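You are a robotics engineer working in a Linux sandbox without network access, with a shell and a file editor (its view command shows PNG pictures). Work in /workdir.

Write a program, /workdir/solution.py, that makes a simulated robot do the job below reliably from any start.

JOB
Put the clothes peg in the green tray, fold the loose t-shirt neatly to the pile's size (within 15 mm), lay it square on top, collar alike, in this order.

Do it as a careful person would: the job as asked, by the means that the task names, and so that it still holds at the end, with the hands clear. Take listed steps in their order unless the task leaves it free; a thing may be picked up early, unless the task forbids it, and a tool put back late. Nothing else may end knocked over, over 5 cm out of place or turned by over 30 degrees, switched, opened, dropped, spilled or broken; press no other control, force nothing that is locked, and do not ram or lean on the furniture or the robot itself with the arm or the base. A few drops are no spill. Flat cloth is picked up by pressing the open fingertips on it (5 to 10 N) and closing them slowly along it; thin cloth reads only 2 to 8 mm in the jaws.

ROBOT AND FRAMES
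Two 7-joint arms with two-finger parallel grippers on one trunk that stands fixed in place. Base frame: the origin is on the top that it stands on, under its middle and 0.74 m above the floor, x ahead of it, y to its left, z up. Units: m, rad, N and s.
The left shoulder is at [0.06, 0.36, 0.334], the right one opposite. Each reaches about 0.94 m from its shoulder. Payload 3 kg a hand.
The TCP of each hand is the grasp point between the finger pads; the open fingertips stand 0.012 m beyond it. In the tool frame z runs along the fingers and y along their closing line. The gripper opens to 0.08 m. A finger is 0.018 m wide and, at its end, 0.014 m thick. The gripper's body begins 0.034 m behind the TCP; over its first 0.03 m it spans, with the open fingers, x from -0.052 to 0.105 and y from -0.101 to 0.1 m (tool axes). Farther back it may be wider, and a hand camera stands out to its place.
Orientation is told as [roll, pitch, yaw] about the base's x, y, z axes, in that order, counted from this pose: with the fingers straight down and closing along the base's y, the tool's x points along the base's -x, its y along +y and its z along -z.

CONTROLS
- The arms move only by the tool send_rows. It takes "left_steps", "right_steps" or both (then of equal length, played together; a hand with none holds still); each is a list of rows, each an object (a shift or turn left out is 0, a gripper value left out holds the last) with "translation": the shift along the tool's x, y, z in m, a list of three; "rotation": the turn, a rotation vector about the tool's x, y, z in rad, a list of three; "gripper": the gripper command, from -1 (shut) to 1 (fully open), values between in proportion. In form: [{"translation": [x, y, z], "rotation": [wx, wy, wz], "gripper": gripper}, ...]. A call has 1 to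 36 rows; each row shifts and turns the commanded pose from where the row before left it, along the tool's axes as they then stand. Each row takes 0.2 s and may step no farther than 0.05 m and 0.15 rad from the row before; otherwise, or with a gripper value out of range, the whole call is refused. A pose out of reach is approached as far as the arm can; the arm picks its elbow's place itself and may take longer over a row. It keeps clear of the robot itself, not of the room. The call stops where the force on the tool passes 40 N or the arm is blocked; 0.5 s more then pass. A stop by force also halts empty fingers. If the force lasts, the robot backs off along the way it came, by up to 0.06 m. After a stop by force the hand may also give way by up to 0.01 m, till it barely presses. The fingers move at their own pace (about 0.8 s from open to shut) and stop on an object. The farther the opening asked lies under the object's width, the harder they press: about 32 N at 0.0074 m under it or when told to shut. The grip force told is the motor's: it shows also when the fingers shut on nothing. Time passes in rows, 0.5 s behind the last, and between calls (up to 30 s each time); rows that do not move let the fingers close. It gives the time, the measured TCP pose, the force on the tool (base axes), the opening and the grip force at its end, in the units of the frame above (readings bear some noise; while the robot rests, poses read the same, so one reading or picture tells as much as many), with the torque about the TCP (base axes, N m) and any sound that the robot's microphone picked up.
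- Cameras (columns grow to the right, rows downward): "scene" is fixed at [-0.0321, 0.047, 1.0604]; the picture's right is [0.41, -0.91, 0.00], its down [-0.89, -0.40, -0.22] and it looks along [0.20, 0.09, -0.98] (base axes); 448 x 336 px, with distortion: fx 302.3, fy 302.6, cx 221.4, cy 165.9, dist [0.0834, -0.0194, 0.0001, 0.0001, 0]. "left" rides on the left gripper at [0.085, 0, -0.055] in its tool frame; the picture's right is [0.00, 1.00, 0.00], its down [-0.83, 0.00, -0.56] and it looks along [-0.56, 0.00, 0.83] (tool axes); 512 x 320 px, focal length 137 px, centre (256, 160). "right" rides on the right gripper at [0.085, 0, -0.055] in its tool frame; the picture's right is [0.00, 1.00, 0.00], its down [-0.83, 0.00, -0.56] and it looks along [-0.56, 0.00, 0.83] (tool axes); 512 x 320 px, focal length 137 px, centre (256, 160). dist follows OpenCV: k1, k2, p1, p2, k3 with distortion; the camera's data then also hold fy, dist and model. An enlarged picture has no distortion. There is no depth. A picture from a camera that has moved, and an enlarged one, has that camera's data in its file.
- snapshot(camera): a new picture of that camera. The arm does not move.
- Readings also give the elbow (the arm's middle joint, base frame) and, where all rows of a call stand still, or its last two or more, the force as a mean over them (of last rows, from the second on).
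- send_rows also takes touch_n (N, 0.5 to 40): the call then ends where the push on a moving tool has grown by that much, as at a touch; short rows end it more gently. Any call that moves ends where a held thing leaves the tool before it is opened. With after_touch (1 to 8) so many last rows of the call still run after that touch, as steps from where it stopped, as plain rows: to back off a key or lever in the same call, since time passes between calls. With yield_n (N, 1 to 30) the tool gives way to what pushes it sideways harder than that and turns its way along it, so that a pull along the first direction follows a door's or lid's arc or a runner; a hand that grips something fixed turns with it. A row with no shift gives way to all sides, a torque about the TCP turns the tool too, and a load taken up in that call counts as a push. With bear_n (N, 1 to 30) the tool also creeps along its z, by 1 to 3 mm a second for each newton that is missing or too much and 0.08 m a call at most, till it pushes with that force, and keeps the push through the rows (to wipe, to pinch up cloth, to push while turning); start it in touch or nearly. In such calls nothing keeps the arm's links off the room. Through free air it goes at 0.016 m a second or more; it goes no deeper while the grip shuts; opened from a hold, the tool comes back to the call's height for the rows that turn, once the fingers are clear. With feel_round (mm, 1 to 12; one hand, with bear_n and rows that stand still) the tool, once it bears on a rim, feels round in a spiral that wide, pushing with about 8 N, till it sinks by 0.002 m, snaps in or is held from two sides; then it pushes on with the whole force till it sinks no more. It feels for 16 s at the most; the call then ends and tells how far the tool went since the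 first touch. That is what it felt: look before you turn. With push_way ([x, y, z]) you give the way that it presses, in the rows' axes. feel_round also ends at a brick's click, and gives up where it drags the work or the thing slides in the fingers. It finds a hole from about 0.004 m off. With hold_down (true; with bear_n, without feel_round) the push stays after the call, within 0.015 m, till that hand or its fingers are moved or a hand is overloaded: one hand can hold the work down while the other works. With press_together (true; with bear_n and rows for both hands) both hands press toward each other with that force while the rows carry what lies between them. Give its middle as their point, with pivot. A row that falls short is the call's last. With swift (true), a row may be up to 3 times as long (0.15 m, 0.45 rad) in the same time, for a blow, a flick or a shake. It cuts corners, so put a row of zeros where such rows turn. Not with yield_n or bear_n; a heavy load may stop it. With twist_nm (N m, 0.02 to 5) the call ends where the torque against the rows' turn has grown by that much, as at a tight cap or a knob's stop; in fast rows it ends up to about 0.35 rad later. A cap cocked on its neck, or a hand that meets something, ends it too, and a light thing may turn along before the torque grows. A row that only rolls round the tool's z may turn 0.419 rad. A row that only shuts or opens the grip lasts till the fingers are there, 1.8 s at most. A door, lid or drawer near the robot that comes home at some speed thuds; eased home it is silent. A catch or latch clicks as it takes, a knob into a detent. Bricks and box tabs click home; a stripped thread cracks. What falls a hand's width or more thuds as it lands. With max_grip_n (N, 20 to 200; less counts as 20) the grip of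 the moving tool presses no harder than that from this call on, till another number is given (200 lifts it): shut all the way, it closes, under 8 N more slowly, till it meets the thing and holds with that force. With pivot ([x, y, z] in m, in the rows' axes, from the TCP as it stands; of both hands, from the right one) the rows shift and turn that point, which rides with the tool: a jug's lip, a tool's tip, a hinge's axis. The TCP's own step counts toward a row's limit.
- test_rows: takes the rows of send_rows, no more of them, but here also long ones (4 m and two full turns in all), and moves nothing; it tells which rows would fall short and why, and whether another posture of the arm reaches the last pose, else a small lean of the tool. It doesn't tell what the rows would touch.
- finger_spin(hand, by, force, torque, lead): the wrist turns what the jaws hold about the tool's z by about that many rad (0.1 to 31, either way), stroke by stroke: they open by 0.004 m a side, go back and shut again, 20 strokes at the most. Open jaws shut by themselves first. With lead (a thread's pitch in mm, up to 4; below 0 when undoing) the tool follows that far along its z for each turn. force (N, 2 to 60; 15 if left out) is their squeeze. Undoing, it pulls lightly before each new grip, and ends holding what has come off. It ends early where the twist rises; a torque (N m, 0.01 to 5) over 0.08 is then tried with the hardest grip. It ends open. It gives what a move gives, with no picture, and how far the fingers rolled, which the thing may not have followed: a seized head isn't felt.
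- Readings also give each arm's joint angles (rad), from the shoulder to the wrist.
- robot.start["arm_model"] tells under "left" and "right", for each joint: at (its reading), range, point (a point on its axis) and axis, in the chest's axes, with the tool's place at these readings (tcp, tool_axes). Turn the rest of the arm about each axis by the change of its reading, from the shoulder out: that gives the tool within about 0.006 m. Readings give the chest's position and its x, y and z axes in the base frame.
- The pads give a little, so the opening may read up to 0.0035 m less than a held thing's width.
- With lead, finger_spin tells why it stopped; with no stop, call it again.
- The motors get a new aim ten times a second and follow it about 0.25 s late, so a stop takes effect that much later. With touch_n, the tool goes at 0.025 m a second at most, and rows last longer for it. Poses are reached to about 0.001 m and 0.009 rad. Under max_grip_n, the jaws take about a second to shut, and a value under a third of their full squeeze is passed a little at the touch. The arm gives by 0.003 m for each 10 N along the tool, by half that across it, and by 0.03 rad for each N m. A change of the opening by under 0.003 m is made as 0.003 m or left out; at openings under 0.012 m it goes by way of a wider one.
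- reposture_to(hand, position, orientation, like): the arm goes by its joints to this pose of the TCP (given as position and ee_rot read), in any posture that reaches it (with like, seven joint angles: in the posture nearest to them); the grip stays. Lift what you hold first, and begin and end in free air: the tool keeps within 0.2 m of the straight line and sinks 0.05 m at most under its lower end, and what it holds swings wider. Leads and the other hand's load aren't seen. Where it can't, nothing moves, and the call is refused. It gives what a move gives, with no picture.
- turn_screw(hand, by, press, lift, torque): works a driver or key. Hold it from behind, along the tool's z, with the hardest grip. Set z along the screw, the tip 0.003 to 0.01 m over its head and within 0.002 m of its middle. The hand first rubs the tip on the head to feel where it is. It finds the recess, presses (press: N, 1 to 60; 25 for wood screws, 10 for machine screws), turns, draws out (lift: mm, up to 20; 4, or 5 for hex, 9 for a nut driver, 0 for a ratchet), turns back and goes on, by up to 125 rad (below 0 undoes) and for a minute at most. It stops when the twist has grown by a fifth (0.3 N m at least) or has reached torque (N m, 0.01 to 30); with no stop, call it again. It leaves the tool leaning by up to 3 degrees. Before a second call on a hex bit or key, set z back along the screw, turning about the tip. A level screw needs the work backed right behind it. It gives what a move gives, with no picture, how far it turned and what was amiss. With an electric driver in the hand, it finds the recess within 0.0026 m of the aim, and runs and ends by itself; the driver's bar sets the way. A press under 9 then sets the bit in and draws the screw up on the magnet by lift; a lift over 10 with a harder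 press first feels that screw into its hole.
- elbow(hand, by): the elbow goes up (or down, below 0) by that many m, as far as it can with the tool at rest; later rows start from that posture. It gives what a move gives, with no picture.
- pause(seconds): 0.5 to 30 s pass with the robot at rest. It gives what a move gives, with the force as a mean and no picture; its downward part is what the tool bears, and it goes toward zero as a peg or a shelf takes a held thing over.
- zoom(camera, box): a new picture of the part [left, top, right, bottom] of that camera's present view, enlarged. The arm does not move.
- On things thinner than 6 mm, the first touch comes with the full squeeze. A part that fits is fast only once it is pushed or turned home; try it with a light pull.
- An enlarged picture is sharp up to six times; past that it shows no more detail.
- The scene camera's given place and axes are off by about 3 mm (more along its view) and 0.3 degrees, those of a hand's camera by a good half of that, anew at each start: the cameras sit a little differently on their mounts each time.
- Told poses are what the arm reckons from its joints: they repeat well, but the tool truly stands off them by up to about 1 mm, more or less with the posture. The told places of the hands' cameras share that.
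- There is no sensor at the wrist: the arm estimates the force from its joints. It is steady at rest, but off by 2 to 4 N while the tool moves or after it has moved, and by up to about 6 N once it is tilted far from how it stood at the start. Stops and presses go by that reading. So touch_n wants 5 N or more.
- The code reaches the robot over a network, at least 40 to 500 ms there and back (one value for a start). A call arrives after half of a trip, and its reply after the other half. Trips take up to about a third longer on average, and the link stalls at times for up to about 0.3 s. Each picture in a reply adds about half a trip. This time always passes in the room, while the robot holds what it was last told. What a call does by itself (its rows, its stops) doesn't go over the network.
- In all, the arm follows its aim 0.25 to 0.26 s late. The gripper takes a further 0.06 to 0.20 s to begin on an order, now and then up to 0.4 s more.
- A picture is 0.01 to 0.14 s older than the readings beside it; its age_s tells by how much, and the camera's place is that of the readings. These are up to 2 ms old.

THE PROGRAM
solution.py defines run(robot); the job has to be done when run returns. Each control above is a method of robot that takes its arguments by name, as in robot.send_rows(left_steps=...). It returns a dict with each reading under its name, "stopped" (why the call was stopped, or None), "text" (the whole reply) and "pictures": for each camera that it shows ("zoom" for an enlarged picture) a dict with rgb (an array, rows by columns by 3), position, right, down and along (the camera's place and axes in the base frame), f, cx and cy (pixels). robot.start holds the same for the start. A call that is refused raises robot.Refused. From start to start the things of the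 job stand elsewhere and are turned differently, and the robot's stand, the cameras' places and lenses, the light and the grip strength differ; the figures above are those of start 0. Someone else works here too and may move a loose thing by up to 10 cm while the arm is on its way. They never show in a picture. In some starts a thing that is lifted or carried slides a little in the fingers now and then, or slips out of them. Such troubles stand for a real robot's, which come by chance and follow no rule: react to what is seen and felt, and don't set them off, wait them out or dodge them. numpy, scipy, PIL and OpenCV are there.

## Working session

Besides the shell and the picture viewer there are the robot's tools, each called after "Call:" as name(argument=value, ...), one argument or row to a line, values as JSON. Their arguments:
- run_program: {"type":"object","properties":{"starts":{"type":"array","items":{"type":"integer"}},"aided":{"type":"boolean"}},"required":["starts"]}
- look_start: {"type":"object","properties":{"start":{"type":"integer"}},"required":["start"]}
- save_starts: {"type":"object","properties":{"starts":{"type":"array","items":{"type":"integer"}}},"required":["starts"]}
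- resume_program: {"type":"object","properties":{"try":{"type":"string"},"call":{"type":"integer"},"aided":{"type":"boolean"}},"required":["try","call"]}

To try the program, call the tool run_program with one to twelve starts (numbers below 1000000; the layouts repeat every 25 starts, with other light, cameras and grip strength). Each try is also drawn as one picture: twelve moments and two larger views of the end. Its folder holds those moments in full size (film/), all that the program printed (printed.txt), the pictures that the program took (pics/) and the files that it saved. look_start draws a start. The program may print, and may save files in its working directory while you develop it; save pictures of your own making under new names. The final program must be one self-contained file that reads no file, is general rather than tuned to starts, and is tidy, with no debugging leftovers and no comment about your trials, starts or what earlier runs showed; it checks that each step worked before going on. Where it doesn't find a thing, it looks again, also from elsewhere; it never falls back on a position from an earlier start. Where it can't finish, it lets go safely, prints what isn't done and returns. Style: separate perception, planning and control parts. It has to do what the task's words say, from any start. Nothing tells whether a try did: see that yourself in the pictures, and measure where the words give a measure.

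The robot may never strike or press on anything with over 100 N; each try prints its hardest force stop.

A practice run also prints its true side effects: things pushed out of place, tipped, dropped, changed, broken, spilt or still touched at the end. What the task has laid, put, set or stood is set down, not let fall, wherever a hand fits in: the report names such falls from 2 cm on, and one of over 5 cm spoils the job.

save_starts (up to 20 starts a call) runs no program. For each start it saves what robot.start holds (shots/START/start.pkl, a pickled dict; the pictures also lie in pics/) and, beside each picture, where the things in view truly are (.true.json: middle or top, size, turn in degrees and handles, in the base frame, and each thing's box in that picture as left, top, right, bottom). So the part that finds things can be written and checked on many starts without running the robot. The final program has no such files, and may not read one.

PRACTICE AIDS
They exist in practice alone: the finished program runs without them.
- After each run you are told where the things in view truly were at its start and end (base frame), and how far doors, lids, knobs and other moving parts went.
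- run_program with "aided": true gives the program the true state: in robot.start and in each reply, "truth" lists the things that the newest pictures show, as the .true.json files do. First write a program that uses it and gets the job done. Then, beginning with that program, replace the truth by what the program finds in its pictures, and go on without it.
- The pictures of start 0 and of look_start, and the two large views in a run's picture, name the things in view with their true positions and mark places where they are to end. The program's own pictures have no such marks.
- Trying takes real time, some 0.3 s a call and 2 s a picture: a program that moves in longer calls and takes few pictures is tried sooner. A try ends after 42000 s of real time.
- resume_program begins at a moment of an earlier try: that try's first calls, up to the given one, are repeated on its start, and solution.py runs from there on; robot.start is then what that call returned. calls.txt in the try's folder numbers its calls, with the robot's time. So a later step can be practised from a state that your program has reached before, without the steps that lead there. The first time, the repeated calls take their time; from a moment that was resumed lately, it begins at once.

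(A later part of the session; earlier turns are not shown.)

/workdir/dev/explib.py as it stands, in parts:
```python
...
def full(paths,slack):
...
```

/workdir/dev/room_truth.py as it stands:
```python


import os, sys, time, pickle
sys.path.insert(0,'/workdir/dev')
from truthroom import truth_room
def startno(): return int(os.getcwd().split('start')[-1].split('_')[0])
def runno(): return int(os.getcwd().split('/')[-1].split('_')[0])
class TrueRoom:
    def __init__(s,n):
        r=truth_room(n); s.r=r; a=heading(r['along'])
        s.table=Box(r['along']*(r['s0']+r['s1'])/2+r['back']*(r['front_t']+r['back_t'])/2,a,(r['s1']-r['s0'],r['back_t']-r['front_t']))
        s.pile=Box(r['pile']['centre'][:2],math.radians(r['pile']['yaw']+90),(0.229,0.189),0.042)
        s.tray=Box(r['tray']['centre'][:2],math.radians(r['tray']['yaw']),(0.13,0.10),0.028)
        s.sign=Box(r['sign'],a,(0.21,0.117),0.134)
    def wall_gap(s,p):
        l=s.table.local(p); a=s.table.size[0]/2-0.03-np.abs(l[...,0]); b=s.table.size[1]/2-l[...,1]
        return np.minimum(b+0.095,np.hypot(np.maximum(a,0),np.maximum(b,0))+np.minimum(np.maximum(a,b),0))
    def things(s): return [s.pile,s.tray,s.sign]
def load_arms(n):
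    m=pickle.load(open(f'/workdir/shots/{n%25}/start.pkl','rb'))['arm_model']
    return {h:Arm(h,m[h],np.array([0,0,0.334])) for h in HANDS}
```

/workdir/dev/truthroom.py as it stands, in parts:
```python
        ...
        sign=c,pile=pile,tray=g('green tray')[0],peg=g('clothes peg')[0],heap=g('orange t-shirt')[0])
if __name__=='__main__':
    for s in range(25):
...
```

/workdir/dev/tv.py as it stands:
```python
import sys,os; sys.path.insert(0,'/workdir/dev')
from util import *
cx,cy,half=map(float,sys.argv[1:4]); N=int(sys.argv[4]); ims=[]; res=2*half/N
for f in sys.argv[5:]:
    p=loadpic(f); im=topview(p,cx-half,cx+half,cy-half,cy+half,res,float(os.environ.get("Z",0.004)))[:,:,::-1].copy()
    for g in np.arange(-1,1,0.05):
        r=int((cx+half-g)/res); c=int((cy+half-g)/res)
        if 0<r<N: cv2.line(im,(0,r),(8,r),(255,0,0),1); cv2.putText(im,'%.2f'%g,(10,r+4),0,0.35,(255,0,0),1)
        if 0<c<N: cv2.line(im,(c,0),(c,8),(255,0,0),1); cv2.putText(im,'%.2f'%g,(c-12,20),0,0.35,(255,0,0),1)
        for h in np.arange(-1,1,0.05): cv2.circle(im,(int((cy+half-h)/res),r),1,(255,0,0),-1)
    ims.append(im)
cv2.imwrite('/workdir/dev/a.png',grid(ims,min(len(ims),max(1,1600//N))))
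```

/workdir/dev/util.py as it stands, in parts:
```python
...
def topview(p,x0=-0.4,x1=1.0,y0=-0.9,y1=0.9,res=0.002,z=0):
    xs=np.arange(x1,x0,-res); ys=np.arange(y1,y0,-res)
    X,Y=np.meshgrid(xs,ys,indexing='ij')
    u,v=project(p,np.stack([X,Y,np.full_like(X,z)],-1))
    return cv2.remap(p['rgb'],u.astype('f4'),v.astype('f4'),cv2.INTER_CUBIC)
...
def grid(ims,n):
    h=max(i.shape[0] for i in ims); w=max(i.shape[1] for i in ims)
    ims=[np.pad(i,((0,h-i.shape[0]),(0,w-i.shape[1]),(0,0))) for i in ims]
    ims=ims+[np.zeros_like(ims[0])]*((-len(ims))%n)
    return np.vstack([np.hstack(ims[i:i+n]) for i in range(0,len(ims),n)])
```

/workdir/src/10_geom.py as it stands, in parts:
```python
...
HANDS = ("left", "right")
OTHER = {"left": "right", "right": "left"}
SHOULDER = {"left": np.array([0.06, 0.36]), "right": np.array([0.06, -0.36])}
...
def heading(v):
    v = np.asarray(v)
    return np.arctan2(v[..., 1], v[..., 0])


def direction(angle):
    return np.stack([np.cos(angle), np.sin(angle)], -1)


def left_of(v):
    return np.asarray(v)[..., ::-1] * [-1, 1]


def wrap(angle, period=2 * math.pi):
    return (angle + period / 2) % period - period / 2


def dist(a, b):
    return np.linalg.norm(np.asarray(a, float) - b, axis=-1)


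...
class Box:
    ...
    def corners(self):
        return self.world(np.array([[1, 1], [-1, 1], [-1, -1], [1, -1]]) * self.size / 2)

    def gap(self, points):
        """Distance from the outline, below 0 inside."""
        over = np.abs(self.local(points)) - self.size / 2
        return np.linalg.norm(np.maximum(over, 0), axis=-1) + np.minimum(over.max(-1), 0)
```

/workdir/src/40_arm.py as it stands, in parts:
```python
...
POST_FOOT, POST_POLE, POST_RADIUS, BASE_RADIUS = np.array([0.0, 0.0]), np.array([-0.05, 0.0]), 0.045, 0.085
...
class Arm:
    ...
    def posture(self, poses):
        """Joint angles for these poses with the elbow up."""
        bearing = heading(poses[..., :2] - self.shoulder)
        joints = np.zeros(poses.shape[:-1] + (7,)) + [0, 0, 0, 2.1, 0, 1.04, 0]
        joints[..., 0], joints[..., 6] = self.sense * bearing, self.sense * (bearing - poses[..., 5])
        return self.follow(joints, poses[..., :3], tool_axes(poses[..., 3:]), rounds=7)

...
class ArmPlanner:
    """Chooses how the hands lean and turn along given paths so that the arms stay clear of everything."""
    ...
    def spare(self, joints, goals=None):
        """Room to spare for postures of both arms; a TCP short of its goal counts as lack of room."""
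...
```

View /workdir/start0/pics/000_scene.png

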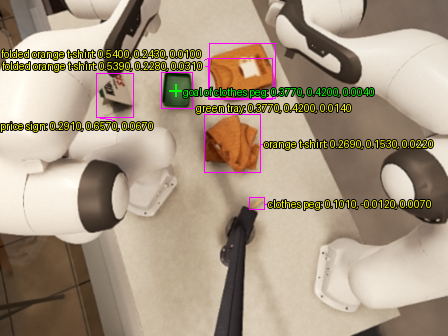

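```bash
cd /workdir && python - <<'E'
import sys; sys.path.insert(0,'dev')
from util import *
ims=[]
for s in (0,1,5,8,13,24):
    S=pickle.load(open(f'shots/{s}/start.pkl','rb'))
    for c in ('scene','left','right'):
        ims.append(topview(S['pictures'][c],-0.5,1.1,-1.0,1.0,0.006)[:,:,::-1].copy())
cv2.imwrite('dev/a.png',grid(ims,6))
print(S.keys()); print({k:(v if k!='rgb' else v.shape) for k,v in S['pictures']['scene'].items()})
E
ls runs/028_start55 runs/028_start55/pics; cat shots/0/pics/000_scene.true.json
```

```text
dict_keys(['stopped', 'text', 'time_s', 'left_position', 'left_ee_rot', 'left_force', 'left_wrist_torque', 'left_gripper_width', 'left_grasp_force', 'left_joint angles', 'left_elbow', 'right_position', 'right_ee_rot', 'right_force', 'right_wrist_torque', 'right_gripper_width', 'right_grasp_force', 'right_joint angles', 'right_elbow', 'chest position', 'chest axes', 'pictures', 'arm_model'])
{'position': array([-0.0115, -0.0903,  1.0069]), 'right': array([ 0.3212, -0.947 ,  0.    ]), 'down': array([-0.9267, -0.3143, -0.2058]), 'along': array([ 0.1949,  0.0661, -0.9786]), 'f': 402.2, 'cx': 221.4, 'cy': 165.9, 'fy': 402.5, 'dist': array([ 0.0834, -0.0194,  0.0001,  0.0001,  0.    ]), 'model': 'radial', 'age_s': 0.045, 'rgb': (336, 448, 3)}
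runs/028_start55:
calls.txt
film
film.png
log.txt
pics
printed.txt
solution.py

runs/028_start55/pics:
150_scene.json
150_scene.png
158_scene.json
158_scene.png
160_scene.json
160_scene.png
166_zoom.json
166_zoom.png
167_left.json
167_left.png
{"time_s": 0.0, "things": [{"name": "clothes peg", "centre": [0.101, -0.012, 0.007], "size": [0.074, 0.011, 0.017], "yaw": -30.0, "tilt": 2, "foot_top_z": [-0.002, 0.017], "box": [249, 197, 264, 209]}, {"name": "green tray", "top": [0.377, 0.42, 0.004], "size": [0.084, 0.114], "yaw": 111.0}, {"name": "orange t-shirt", "centre": [0.269, 0.153, 0.022], "corners": [[0.221, 0.034, 0.005], [0.356, 0.083, 0.015], [0.336, 0.22, 0.017], [0.174, 0.21, 0.011]], "top_z": 0.065, "own_corners": [[0.32, 0.132, 0.003], [0.262, 0.152, 0.002], [0.292, 0.219, 0.001], [0.214, 0.043, 0.002]], "lies_open": 0.22, "neck": [0.212, 0.163, 0.002], "box": [204, 114, 260, 172]}, {"name": "folded orange t-shirt", "centre": [0.539, 0.228, 0.031], "size": [0.189, 0.229, 0.021], "yaw": 42.0, "tilt": 0, "foot_top_z": [0.021, 0.042], "box": [209, 43, 275, 98]}, {"name": "folded orange t-shirt", "centre": [0.54, 0.243, 0.01], "size": [0.189, 0.229, 0.021], "yaw": 39.0, "tilt": 0, "foot_top_z": [-0.002, 0.022], "box": [208, 58, 272, 99]}, {"name": "green tray", "centre": [0.377, 0.42, 0.014], "size": [0.13, 0.1, 0.028], "yaw": 21.0, "tilt": 0, "foot_top_z": [0.0, 0.028], "box": [161, 72, 192, 108]}, {"name": "price sign", "centre": [0.291, 0.657, 0.067], "size": [0.21, 0.117, 0.134], "yaw": 45.0, "tilt": 0, "foot_top_z": [0.0, 0.134], "box": [96, 73, 133, 117]}]}
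```

View /workdir/dev/a.png

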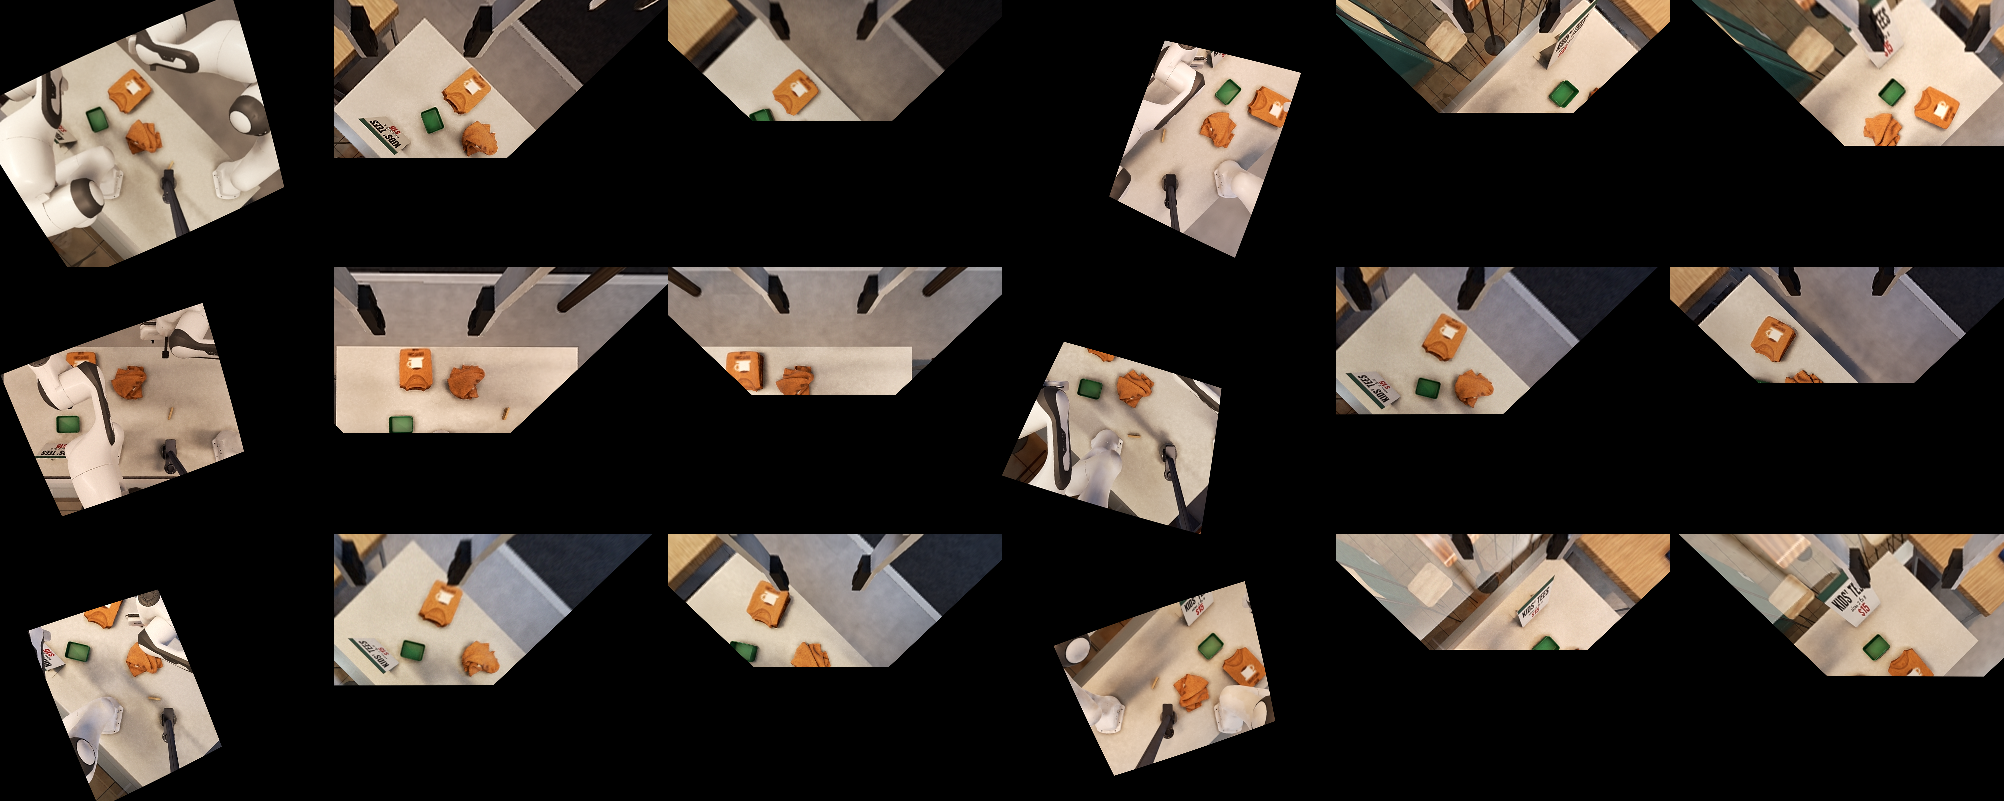

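```bash
cd /workdir && ls runs/02[0-8]_start55/pics/*zoom.png && Z=0.06 python dev/tv.py 0.47 0.22 0.25 700 runs/028_start55/pics/166_zoom.png && cp dev/a.png dev/b.png && python dev/tv.py 0.38 0.0 0.35 530 $(ls runs/02[1-4]_start55/pics/*zoom.png)
```

```text
runs/020_start55/pics/119_zoom.png
runs/021_start55/pics/068_zoom.png
runs/022_start55/pics/090_zoom.png
runs/023_start55/pics/107_zoom.png
runs/023_start55/pics/124_zoom.png
runs/024_start55/pics/140_zoom.png
runs/025_start55/pics/157_zoom.png
runs/026_start55/pics/160_zoom.png
runs/027_start55/pics/161_zoom.png
runs/028_start55/pics/166_zoom.png
```

View /workdir/dev/b.png

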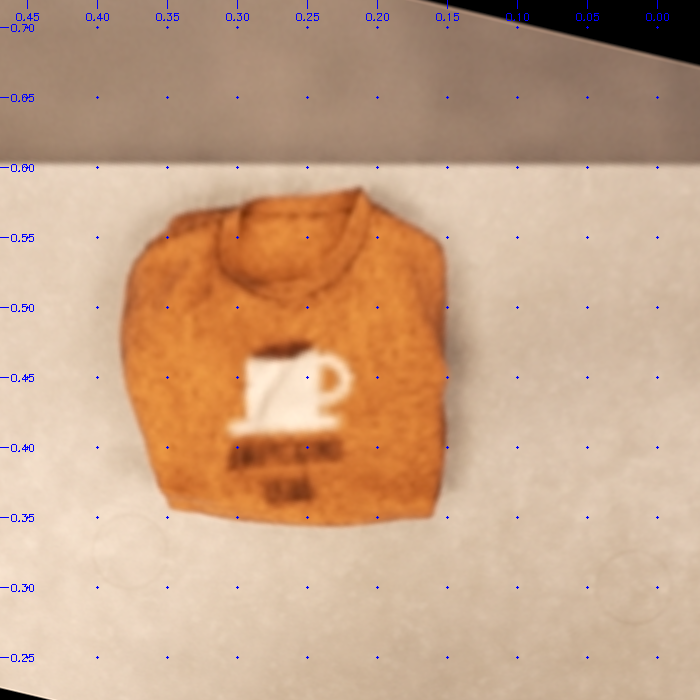

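View /workdir/dev/a.png

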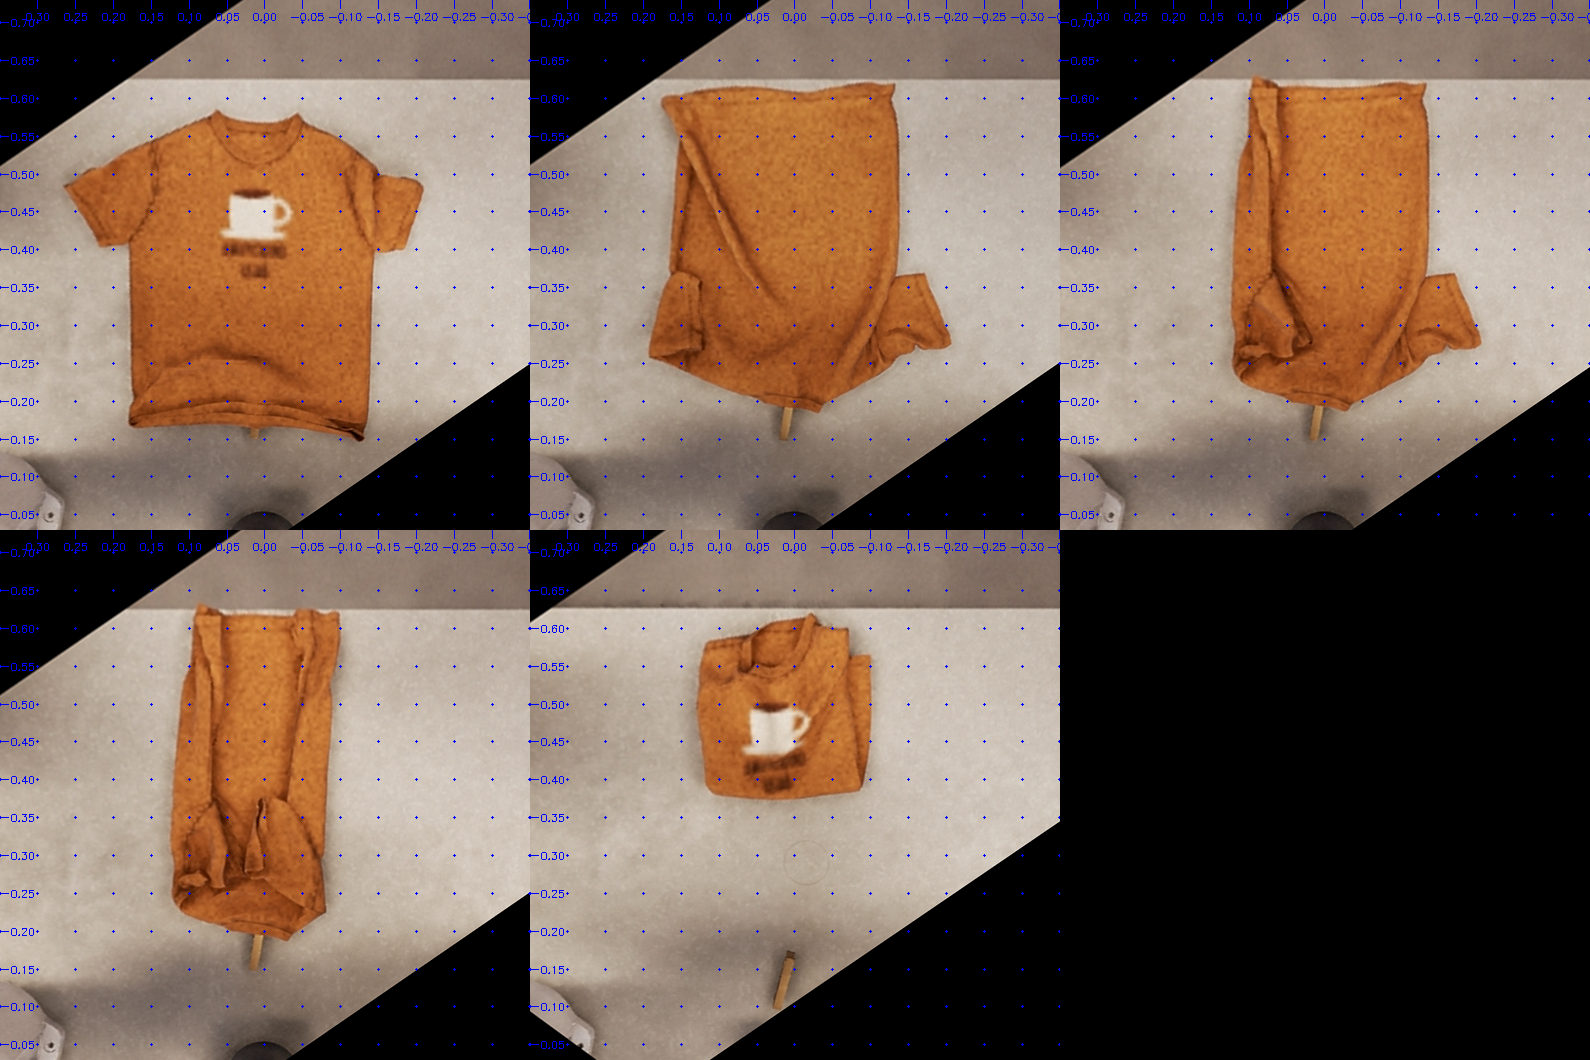

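```bash
cd /workdir && cat > dev/lib.py <<'E'
import sys,time; sys.path.insert(0,'/workdir/dev')
exec(open('/workdir/src/10_geom.py').read()+open('/workdir/src/40_arm.py').read()+open('/workdir/src/60_control.py').read()+open('/workdir/dev/room_truth.py').read())
from util import *
E
cat > dev/reachmap.py <<'E'
from lib import *
ims=[]
for n in (6,24):
    room=TrueRoom(n); P=ArmPlanner(load_arms(n),room)
    room.things=lambda:[room.sign]
    res=0.025; xs=np.arange(0.9,-0.3,-res); ys=np.arange(0.8,-0.8,-res); X,Y=np.meshgrid(xs,ys,indexing='ij'); pts=np.stack([X,Y],-1).reshape(-1,2)
    on=room.table.gap(pts)<0; out={}
    for h in HANDS:
        best=np.full((len(pts),4),-1.0); p=pts[on]; b=heading(p-SHOULDER[h]); t=time.time()
        for k,yaw in enumerate(np.arange(4)*math.pi/4):
            bb=np.full(len(p),-1.0)
            for half in (0,1):
                sg=1 if h=='left' else -1
                y=b+wrap(yaw+half*math.pi-b+0.78*sg)-0.78*sg
                for pitch,roll in ((0,0),(0.4,0),(-0.4,0),(0,0.2),(0,-0.2)):
                    poses=np.c_[p,np.full(len(p),0.016),np.full(len(p),roll),np.full(len(p),pitch),y]
                    q=P.arms[h].posture(poses); bb=np.maximum(bb,P.spare({h:q},{h:poses[:,:3]}).min(-1))
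            best[on,k]=bb
        print(time.time()-t); out[h]=(best>0.005).mean(-1).reshape(X.shape)
    im=np.stack([out['left']*200,on.reshape(X.shape)*80,out['right']*200],-1).astype('u1'); im=cv2.resize(im,None,fx=12,fy=12,interpolation=0)
    px=lambda p:(int((0.8-p[1])/res*12+6),int((0.9-p[0])/res*12+6))
    for b in (room.pile,room.tray,room.sign): cv2.polylines(im,[np.array([px(c) for c in b.corners()])],True,(255,255,255),1)
    for c,r in ((POST_FOOT,0.045),(SHOULDER['left'],0.085),(SHOULDER['right'],0.085)): cv2.circle(im,px(c),int(r/res*12),(255,255,255),1)
    for g in np.arange(-0.8,0.9,0.1):
        for h in np.arange(-0.8,0.9,0.1): cv2.circle(im,px((g,h)),1,(0,255,255),-1)
    ims.append(im)
cv2.imwrite('/workdir/dev/a.png',grid(ims,2))
E
cd dev && python reachmap.py
```

```text
1.7869102954864502
1.8003222942352295
1.806415319442749
1.7004218101501465
```

View /workdir/dev/a.png

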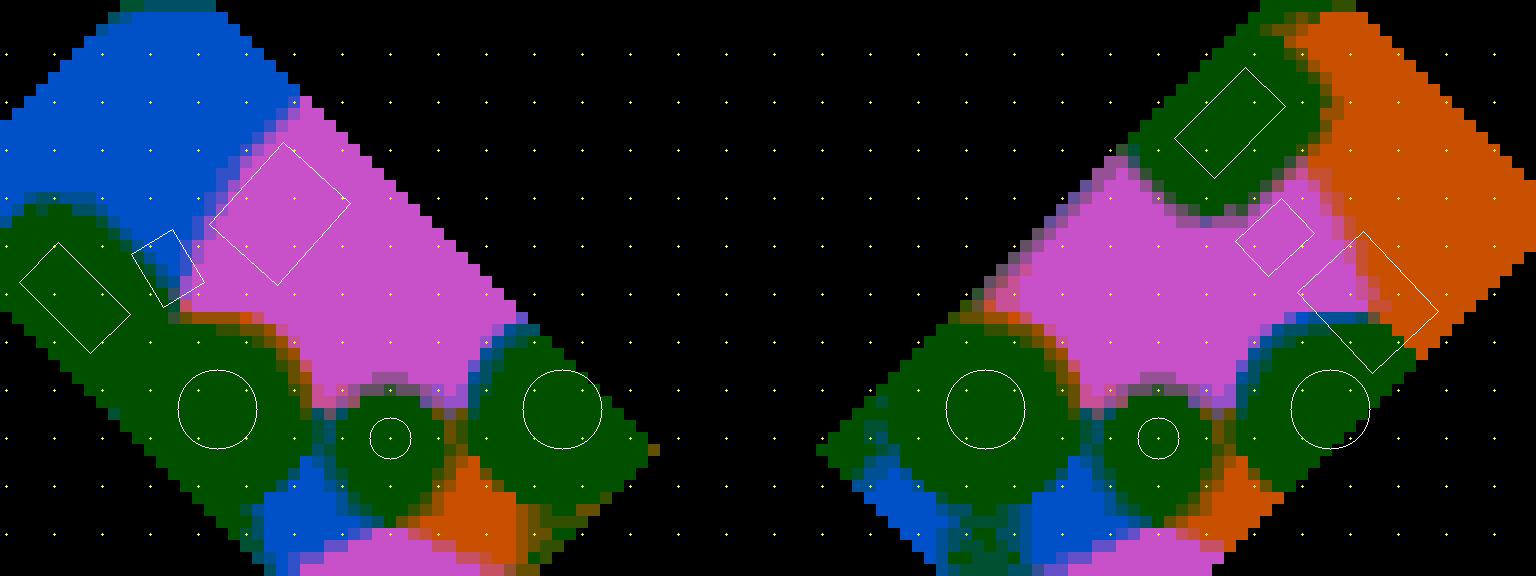

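```bash
cd /workdir && cat > dev/search.py <<'E'
from lib import *
OUT=np.array([(0,0.159),(0.125,0.159),(0.25,0.159),(0.25,0.2),(0.33,0.24),(0.385,0.15),(0.43,0.053)]); OUT=np.r_[OUT,OUT[::-1]*[1,-1]]
def ease(room,h,p):
    r=dist(p,SHOULDER[h])
    return np.min([r-0.2,0.8-r,dist(p,SHOULDER[OTHER[h]])-0.2,dist(p,POST_FOOT)-0.125,room.sign.gap(p)-0.1,room.wall_gap(p)-0.11,p[...,0]-0.04],0)
def seg(p,a,b):
    d=b-a; t=np.clip(((p-a)*d).sum(-1)/(d*d).sum(-1),0,1); return dist(p,a+t[...,None]*d), (left_of(d)*(p-a)).sum(-1)
def pair(room,l,r):
    a,sa=seg(l,SHOULDER['right'],r); b,sb=seg(r,SHOULDER['left'],l)
    gap=np.where((sa<0)&(sb>0),-1,1)*np.minimum(a,b)
    return np.min([ease(room,'left',l),ease(room,'right',r),(gap-0.03)/2],0)
def search(room,side):
    xs,ys,an=np.meshgrid(np.arange(0.1,0.6,0.01),np.arange(-0.3,0.35,0.01),np.radians(np.arange(0,360,5)),indexing='ij')
    c=np.stack([xs,ys],-1).reshape(-1,2); an=an.ravel()
    k=room.table.gap(c)<-0.12; c,an=c[k],an[k]; u=direction(an); v=left_of(u)
    at=lambda a,b:c+(a-0.215)*u+b*v
    two=lambda a,b:pair(room,at(a,side*b),at(a,-side*b))
    S={}
    S['B']=np.minimum(two(0.017,0.149),two(0.4,0.149)+0.03)
    for s in (1,-1):
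        g1,g2,e1,e2=at(0.017,s*0.149),at(0.3,s*0.205),at(0.017,s*0.04),at(0.3,-s*0.015)
        S['D%d'%s]=np.maximum(np.minimum(pair(room,g1,g2),pair(room,e1,e2)),np.minimum(pair(room,g2,g1),pair(room,e2,e1)))
        S['tab%d'%s]=np.min([-room.table.gap(g)-0.005 for g in (g1,g2,at(0.385,s*0.074))],0)
    e=lambda sd:np.minimum(pair(room,at(0.385,sd*0.074),at(0.385,-sd*0.074)),pair(room,at(0.04,sd*0.074),at(0.04,-sd*0.074)))
    S['E']=np.maximum(e(1),e(-1))
    S['T']=two(0.22,0.08)
    pts=np.stack([at(*o) for o in OUT],1)
    S['tray']=room.tray.gap(pts).min(1)+0.005
    S['base']=np.min([dist(pts,SHOULDER[h]).min(1)-0.085 for h in HANDS]+[dist(pts,POST_FOOT).min(1)-0.045],0)
    sc=np.min(list(S.values()),0); i=np.argmax(sc+0.05*np.mean(np.minimum(list(S.values()),0.06),0))
    return sc[i],c[i],an[i],pts[i],{k:round(float(x[i]),3) for k,x in S.items()}
if __name__=='__main__':
  ims=[]
  for n in range(25):
    room=TrueRoom(n)
    im=np.zeros((300,360,3),'u1'); px=lambda p:(int((0.72-p[1])/0.004),int((0.9-p[0])/0.004))
    for b in (room.pile,room.tray,room.sign,room.table): cv2.polylines(im,[np.array([px(c) for c in b.corners()])],True,(255,255,255),1)
    for c,r in ((POST_FOOT,0.045),(SHOULDER['left'],0.085),(SHOULDER['right'],0.085)): cv2.circle(im,px(c),int(r/0.004),(255,255,255),1)
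    for side,col in ((1,(0,255,0)),(-1,(0,100,255))):
        sc,c,an,pts,S=search(room,side); print(n,side,round(sc,3),c.round(2),'h',round(math.degrees(an)+180)%360,{k:v for k,v in S.items() if v<sc+0.008})
        cv2.polylines(im,[np.array([px(c) for c in pts])],True,col,1)
    cv2.putText(im,str(n),(5,20),0,0.6,(255,255,0)); ims.append(im)
  cv2.imwrite('/workdir/dev/a.png',grid(ims,5))
E
cd dev && time python search.py
```

```text
0 1 0.013 [0.33 0.13] h 215 {'tab-1': 0.013}
0 -1 0.013 [0.33 0.14] h 65 {'B': 0.013, 'tab1': 0.015, 'D-1': 0.016}
1 1 0.047 [ 0.39 -0.05] h 230 {'D1': 0.052, 'E': 0.047}
1 -1 0.041 [ 0.37 -0.09] h 35 {'B': 0.045, 'D-1': 0.045, 'E': 0.041, 'tray': 0.047}
2 1 0.025 [0.37 0.17] h 225 {'D1': 0.026, 'tab-1': 0.025, 'E': 0.032}
2 -1 0.013 [0.33 0.14] h 65 {'B': 0.013, 'tab1': 0.016, 'D-1': 0.016}
3 1 0.008 [0.34 0.07] h 135 {'D1': 0.008, 'tab1': 0.01, 'D-1': 0.01, 'tab-1': 0.01, 'tray': 0.01}
3 -1 0.01 [0.32 0.14] h 65 {'B': 0.01, 'D-1': 0.01, 'tray': 0.012}
4 1 0.054 [ 0.39 -0.13] h 140 {'B': 0.057, 'D-1': 0.057, 'E': 0.057, 'tray': 0.054}
4 -1 0.052 [ 0.39 -0.09] h 45 {'B': 0.053, 'D1': 0.053, 'D-1': 0.053, 'E': 0.052}
5 1 0.052 [ 0.38 -0.03] h 165 {'B': 0.054, 'D1': 0.057, 'tab1': 0.052, 'D-1': 0.054, 'E': 0.059}
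5 -1 0.053 [0.35 0.  ] h 0 {'D1': 0.053, 'D-1': 0.053, 'E': 0.059}
6 1 0.022 [0.37 0.17] h 225 {'D1': 0.026, 'tab-1': 0.025, 'tray': 0.022}
6 -1 0.013 [0.33 0.14] h 65 {'B': 0.013, 'tab1': 0.015, 'D-1': 0.016}
7 1 0.025 [0.37 0.17] h 225 {'D1': 0.026, 'tab-1': 0.025, 'E': 0.032}
7 -1 0.013 [0.33 0.14] h 65 {'B': 0.013, 'tab1': 0.016, 'D-1': 0.016}
8 1 0.018 [0.35 0.15] h 220 {'D1': 0.023, 'tab-1': 0.019, 'tray': 0.018}
8 -1 0.013 [0.33 0.14] h 65 {'B': 0.013, 'tab1': 0.016, 'D-1': 0.016}
9 1 0.025 [0.37 0.17] h 225 {'D1': 0.026, 'tab-1': 0.025, 'E': 0.032}
9 -1 0.013 [0.33 0.14] h 65 {'B': 0.013, 'tab1': 0.016, 'D-1': 0.016}
10 1 0.014 [0.33 0.13] h 215 {'tab-1': 0.014, 'tray': 0.021}
10 -1 0.013 [0.33 0.14] h 65 {'B': 0.013, 'tab1': 0.016, 'D-1': 0.016}
11 1 0.025 [0.37 0.17] h 225 {'D1': 0.026, 'tab-1': 0.025, 'E': 0.032}
11 -1 0.013 [0.33 0.14] h 65 {'B': 0.013, 'tab1': 0.016, 'D-1': 0.016}
12 1 0.025 [0.37 0.17] h 225 {'D1': 0.026, 'tab-1': 0.025, 'E': 0.032}
12 -1 0.013 [0.33 0.14] h 65 {'B': 0.013, 'tab1': 0.015, 'D-1': 0.016}
13 1 0.025 [0.37 0.17] h 225 {'D1': 0.026, 'tab-1': 0.025, 'E': 0.032}
13 -1 0.013 [0.33 0.14] h 65 {'B': 0.013, 'tab1': 0.016, 'D-1': 0.016}
14 1 0.025 [0.37 0.17] h 225 {'D1': 0.026, 'tab-1': 0.025, 'E': 0.032}
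14 -1 0.013 [0.33 0.14] h 65 {'B': 0.013, 'tab1': 0.016, 'D-1': 0.016}
15 1 0.048 [ 0.4  -0.06] h 225 {'D1': 0.055, 'E': 0.053, 'tray': 0.048}
15 -1 0.05 [ 0.38 -0.08] h 45 {'B': 0.053, 'D1': 0.053, 'D-1': 0.05, 'E': 0.054, 'tray': 0.053}
16 1 0.025 [0.37 0.17] h 225 {'D1': 0.026, 'tab-1': 0.025, 'E': 0.032}
16 -1 0.013 [0.33 0.14] h 65 {'B': 0.013, 'tab1': 0.016, 'D-1': 0.016}
17 1 0.025 [0.37 0.17] h 225 {'D1': 0.026, 'tab-1': 0.025, 'E': 0.032}
17 -1 0.013 [0.33 0.14] h 65 {'B': 0.013, 'tab1': 0.016, 'D-1': 0.016}
18 1 0.025 [0.37 0.17] h 225 {'D1': 0.026, 'tab-1': 0.025, 'E': 0.032}
18 -1 0.013 [0.33 0.14] h 65 {'B': 0.013, 'tab1': 0.016, 'D-1': 0.016}
19 1 0.019 [0.35 0.15] h 220 {'D1': 0.023, 'tab-1': 0.019}
19 -1 0.013 [0.33 0.14] h 65 {'B': 0.013, 'tab1': 0.016, 'D-1': 0.016}
20 1 0.018 [0.35 0.15] h 220 {'D1': 0.023, 'tab-1': 0.018}
20 -1 0.013 [0.33 0.14] h 65 {'B': 0.013, 'tab1': 0.015, 'D-1': 0.016}
21 1 0.057 [ 0.39 -0.13] h 140 {'B': 0.057, 'D-1': 0.057, 'E': 0.057}
21 -1 0.052 [ 0.39 -0.09] h 45 {'B': 0.053, 'D1': 0.053, 'D-1': 0.053, 'E': 0.052}
22 1 0.014 [0.33 0.13] h 215 {'tab-1': 0.014}
22 -1 0.013 [0.33 0.14] h 65 {'B': 0.013, 'tab1': 0.016, 'D-1': 0.016}
23 1 0.039 [ 0.33 -0.01] h 245 {'B': 0.039, 'D1': 0.039}
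23 -1 0.025 [0.32 0.01] h 255 {'B': 0.025, 'D1': 0.027, 'T': 0.028}
24 1 0.015 [0.27 0.  ] h 250 {'B': 0.02, 'D1': 0.015, 'tray': 0.016}
24 -1 0.015 [0.27 0.  ] h 250 {'B': 0.02, 'D1': 0.015, 'tray': 0.016}
real	1m19.832s
user	1m16.125s
sys	0m3.564s
```

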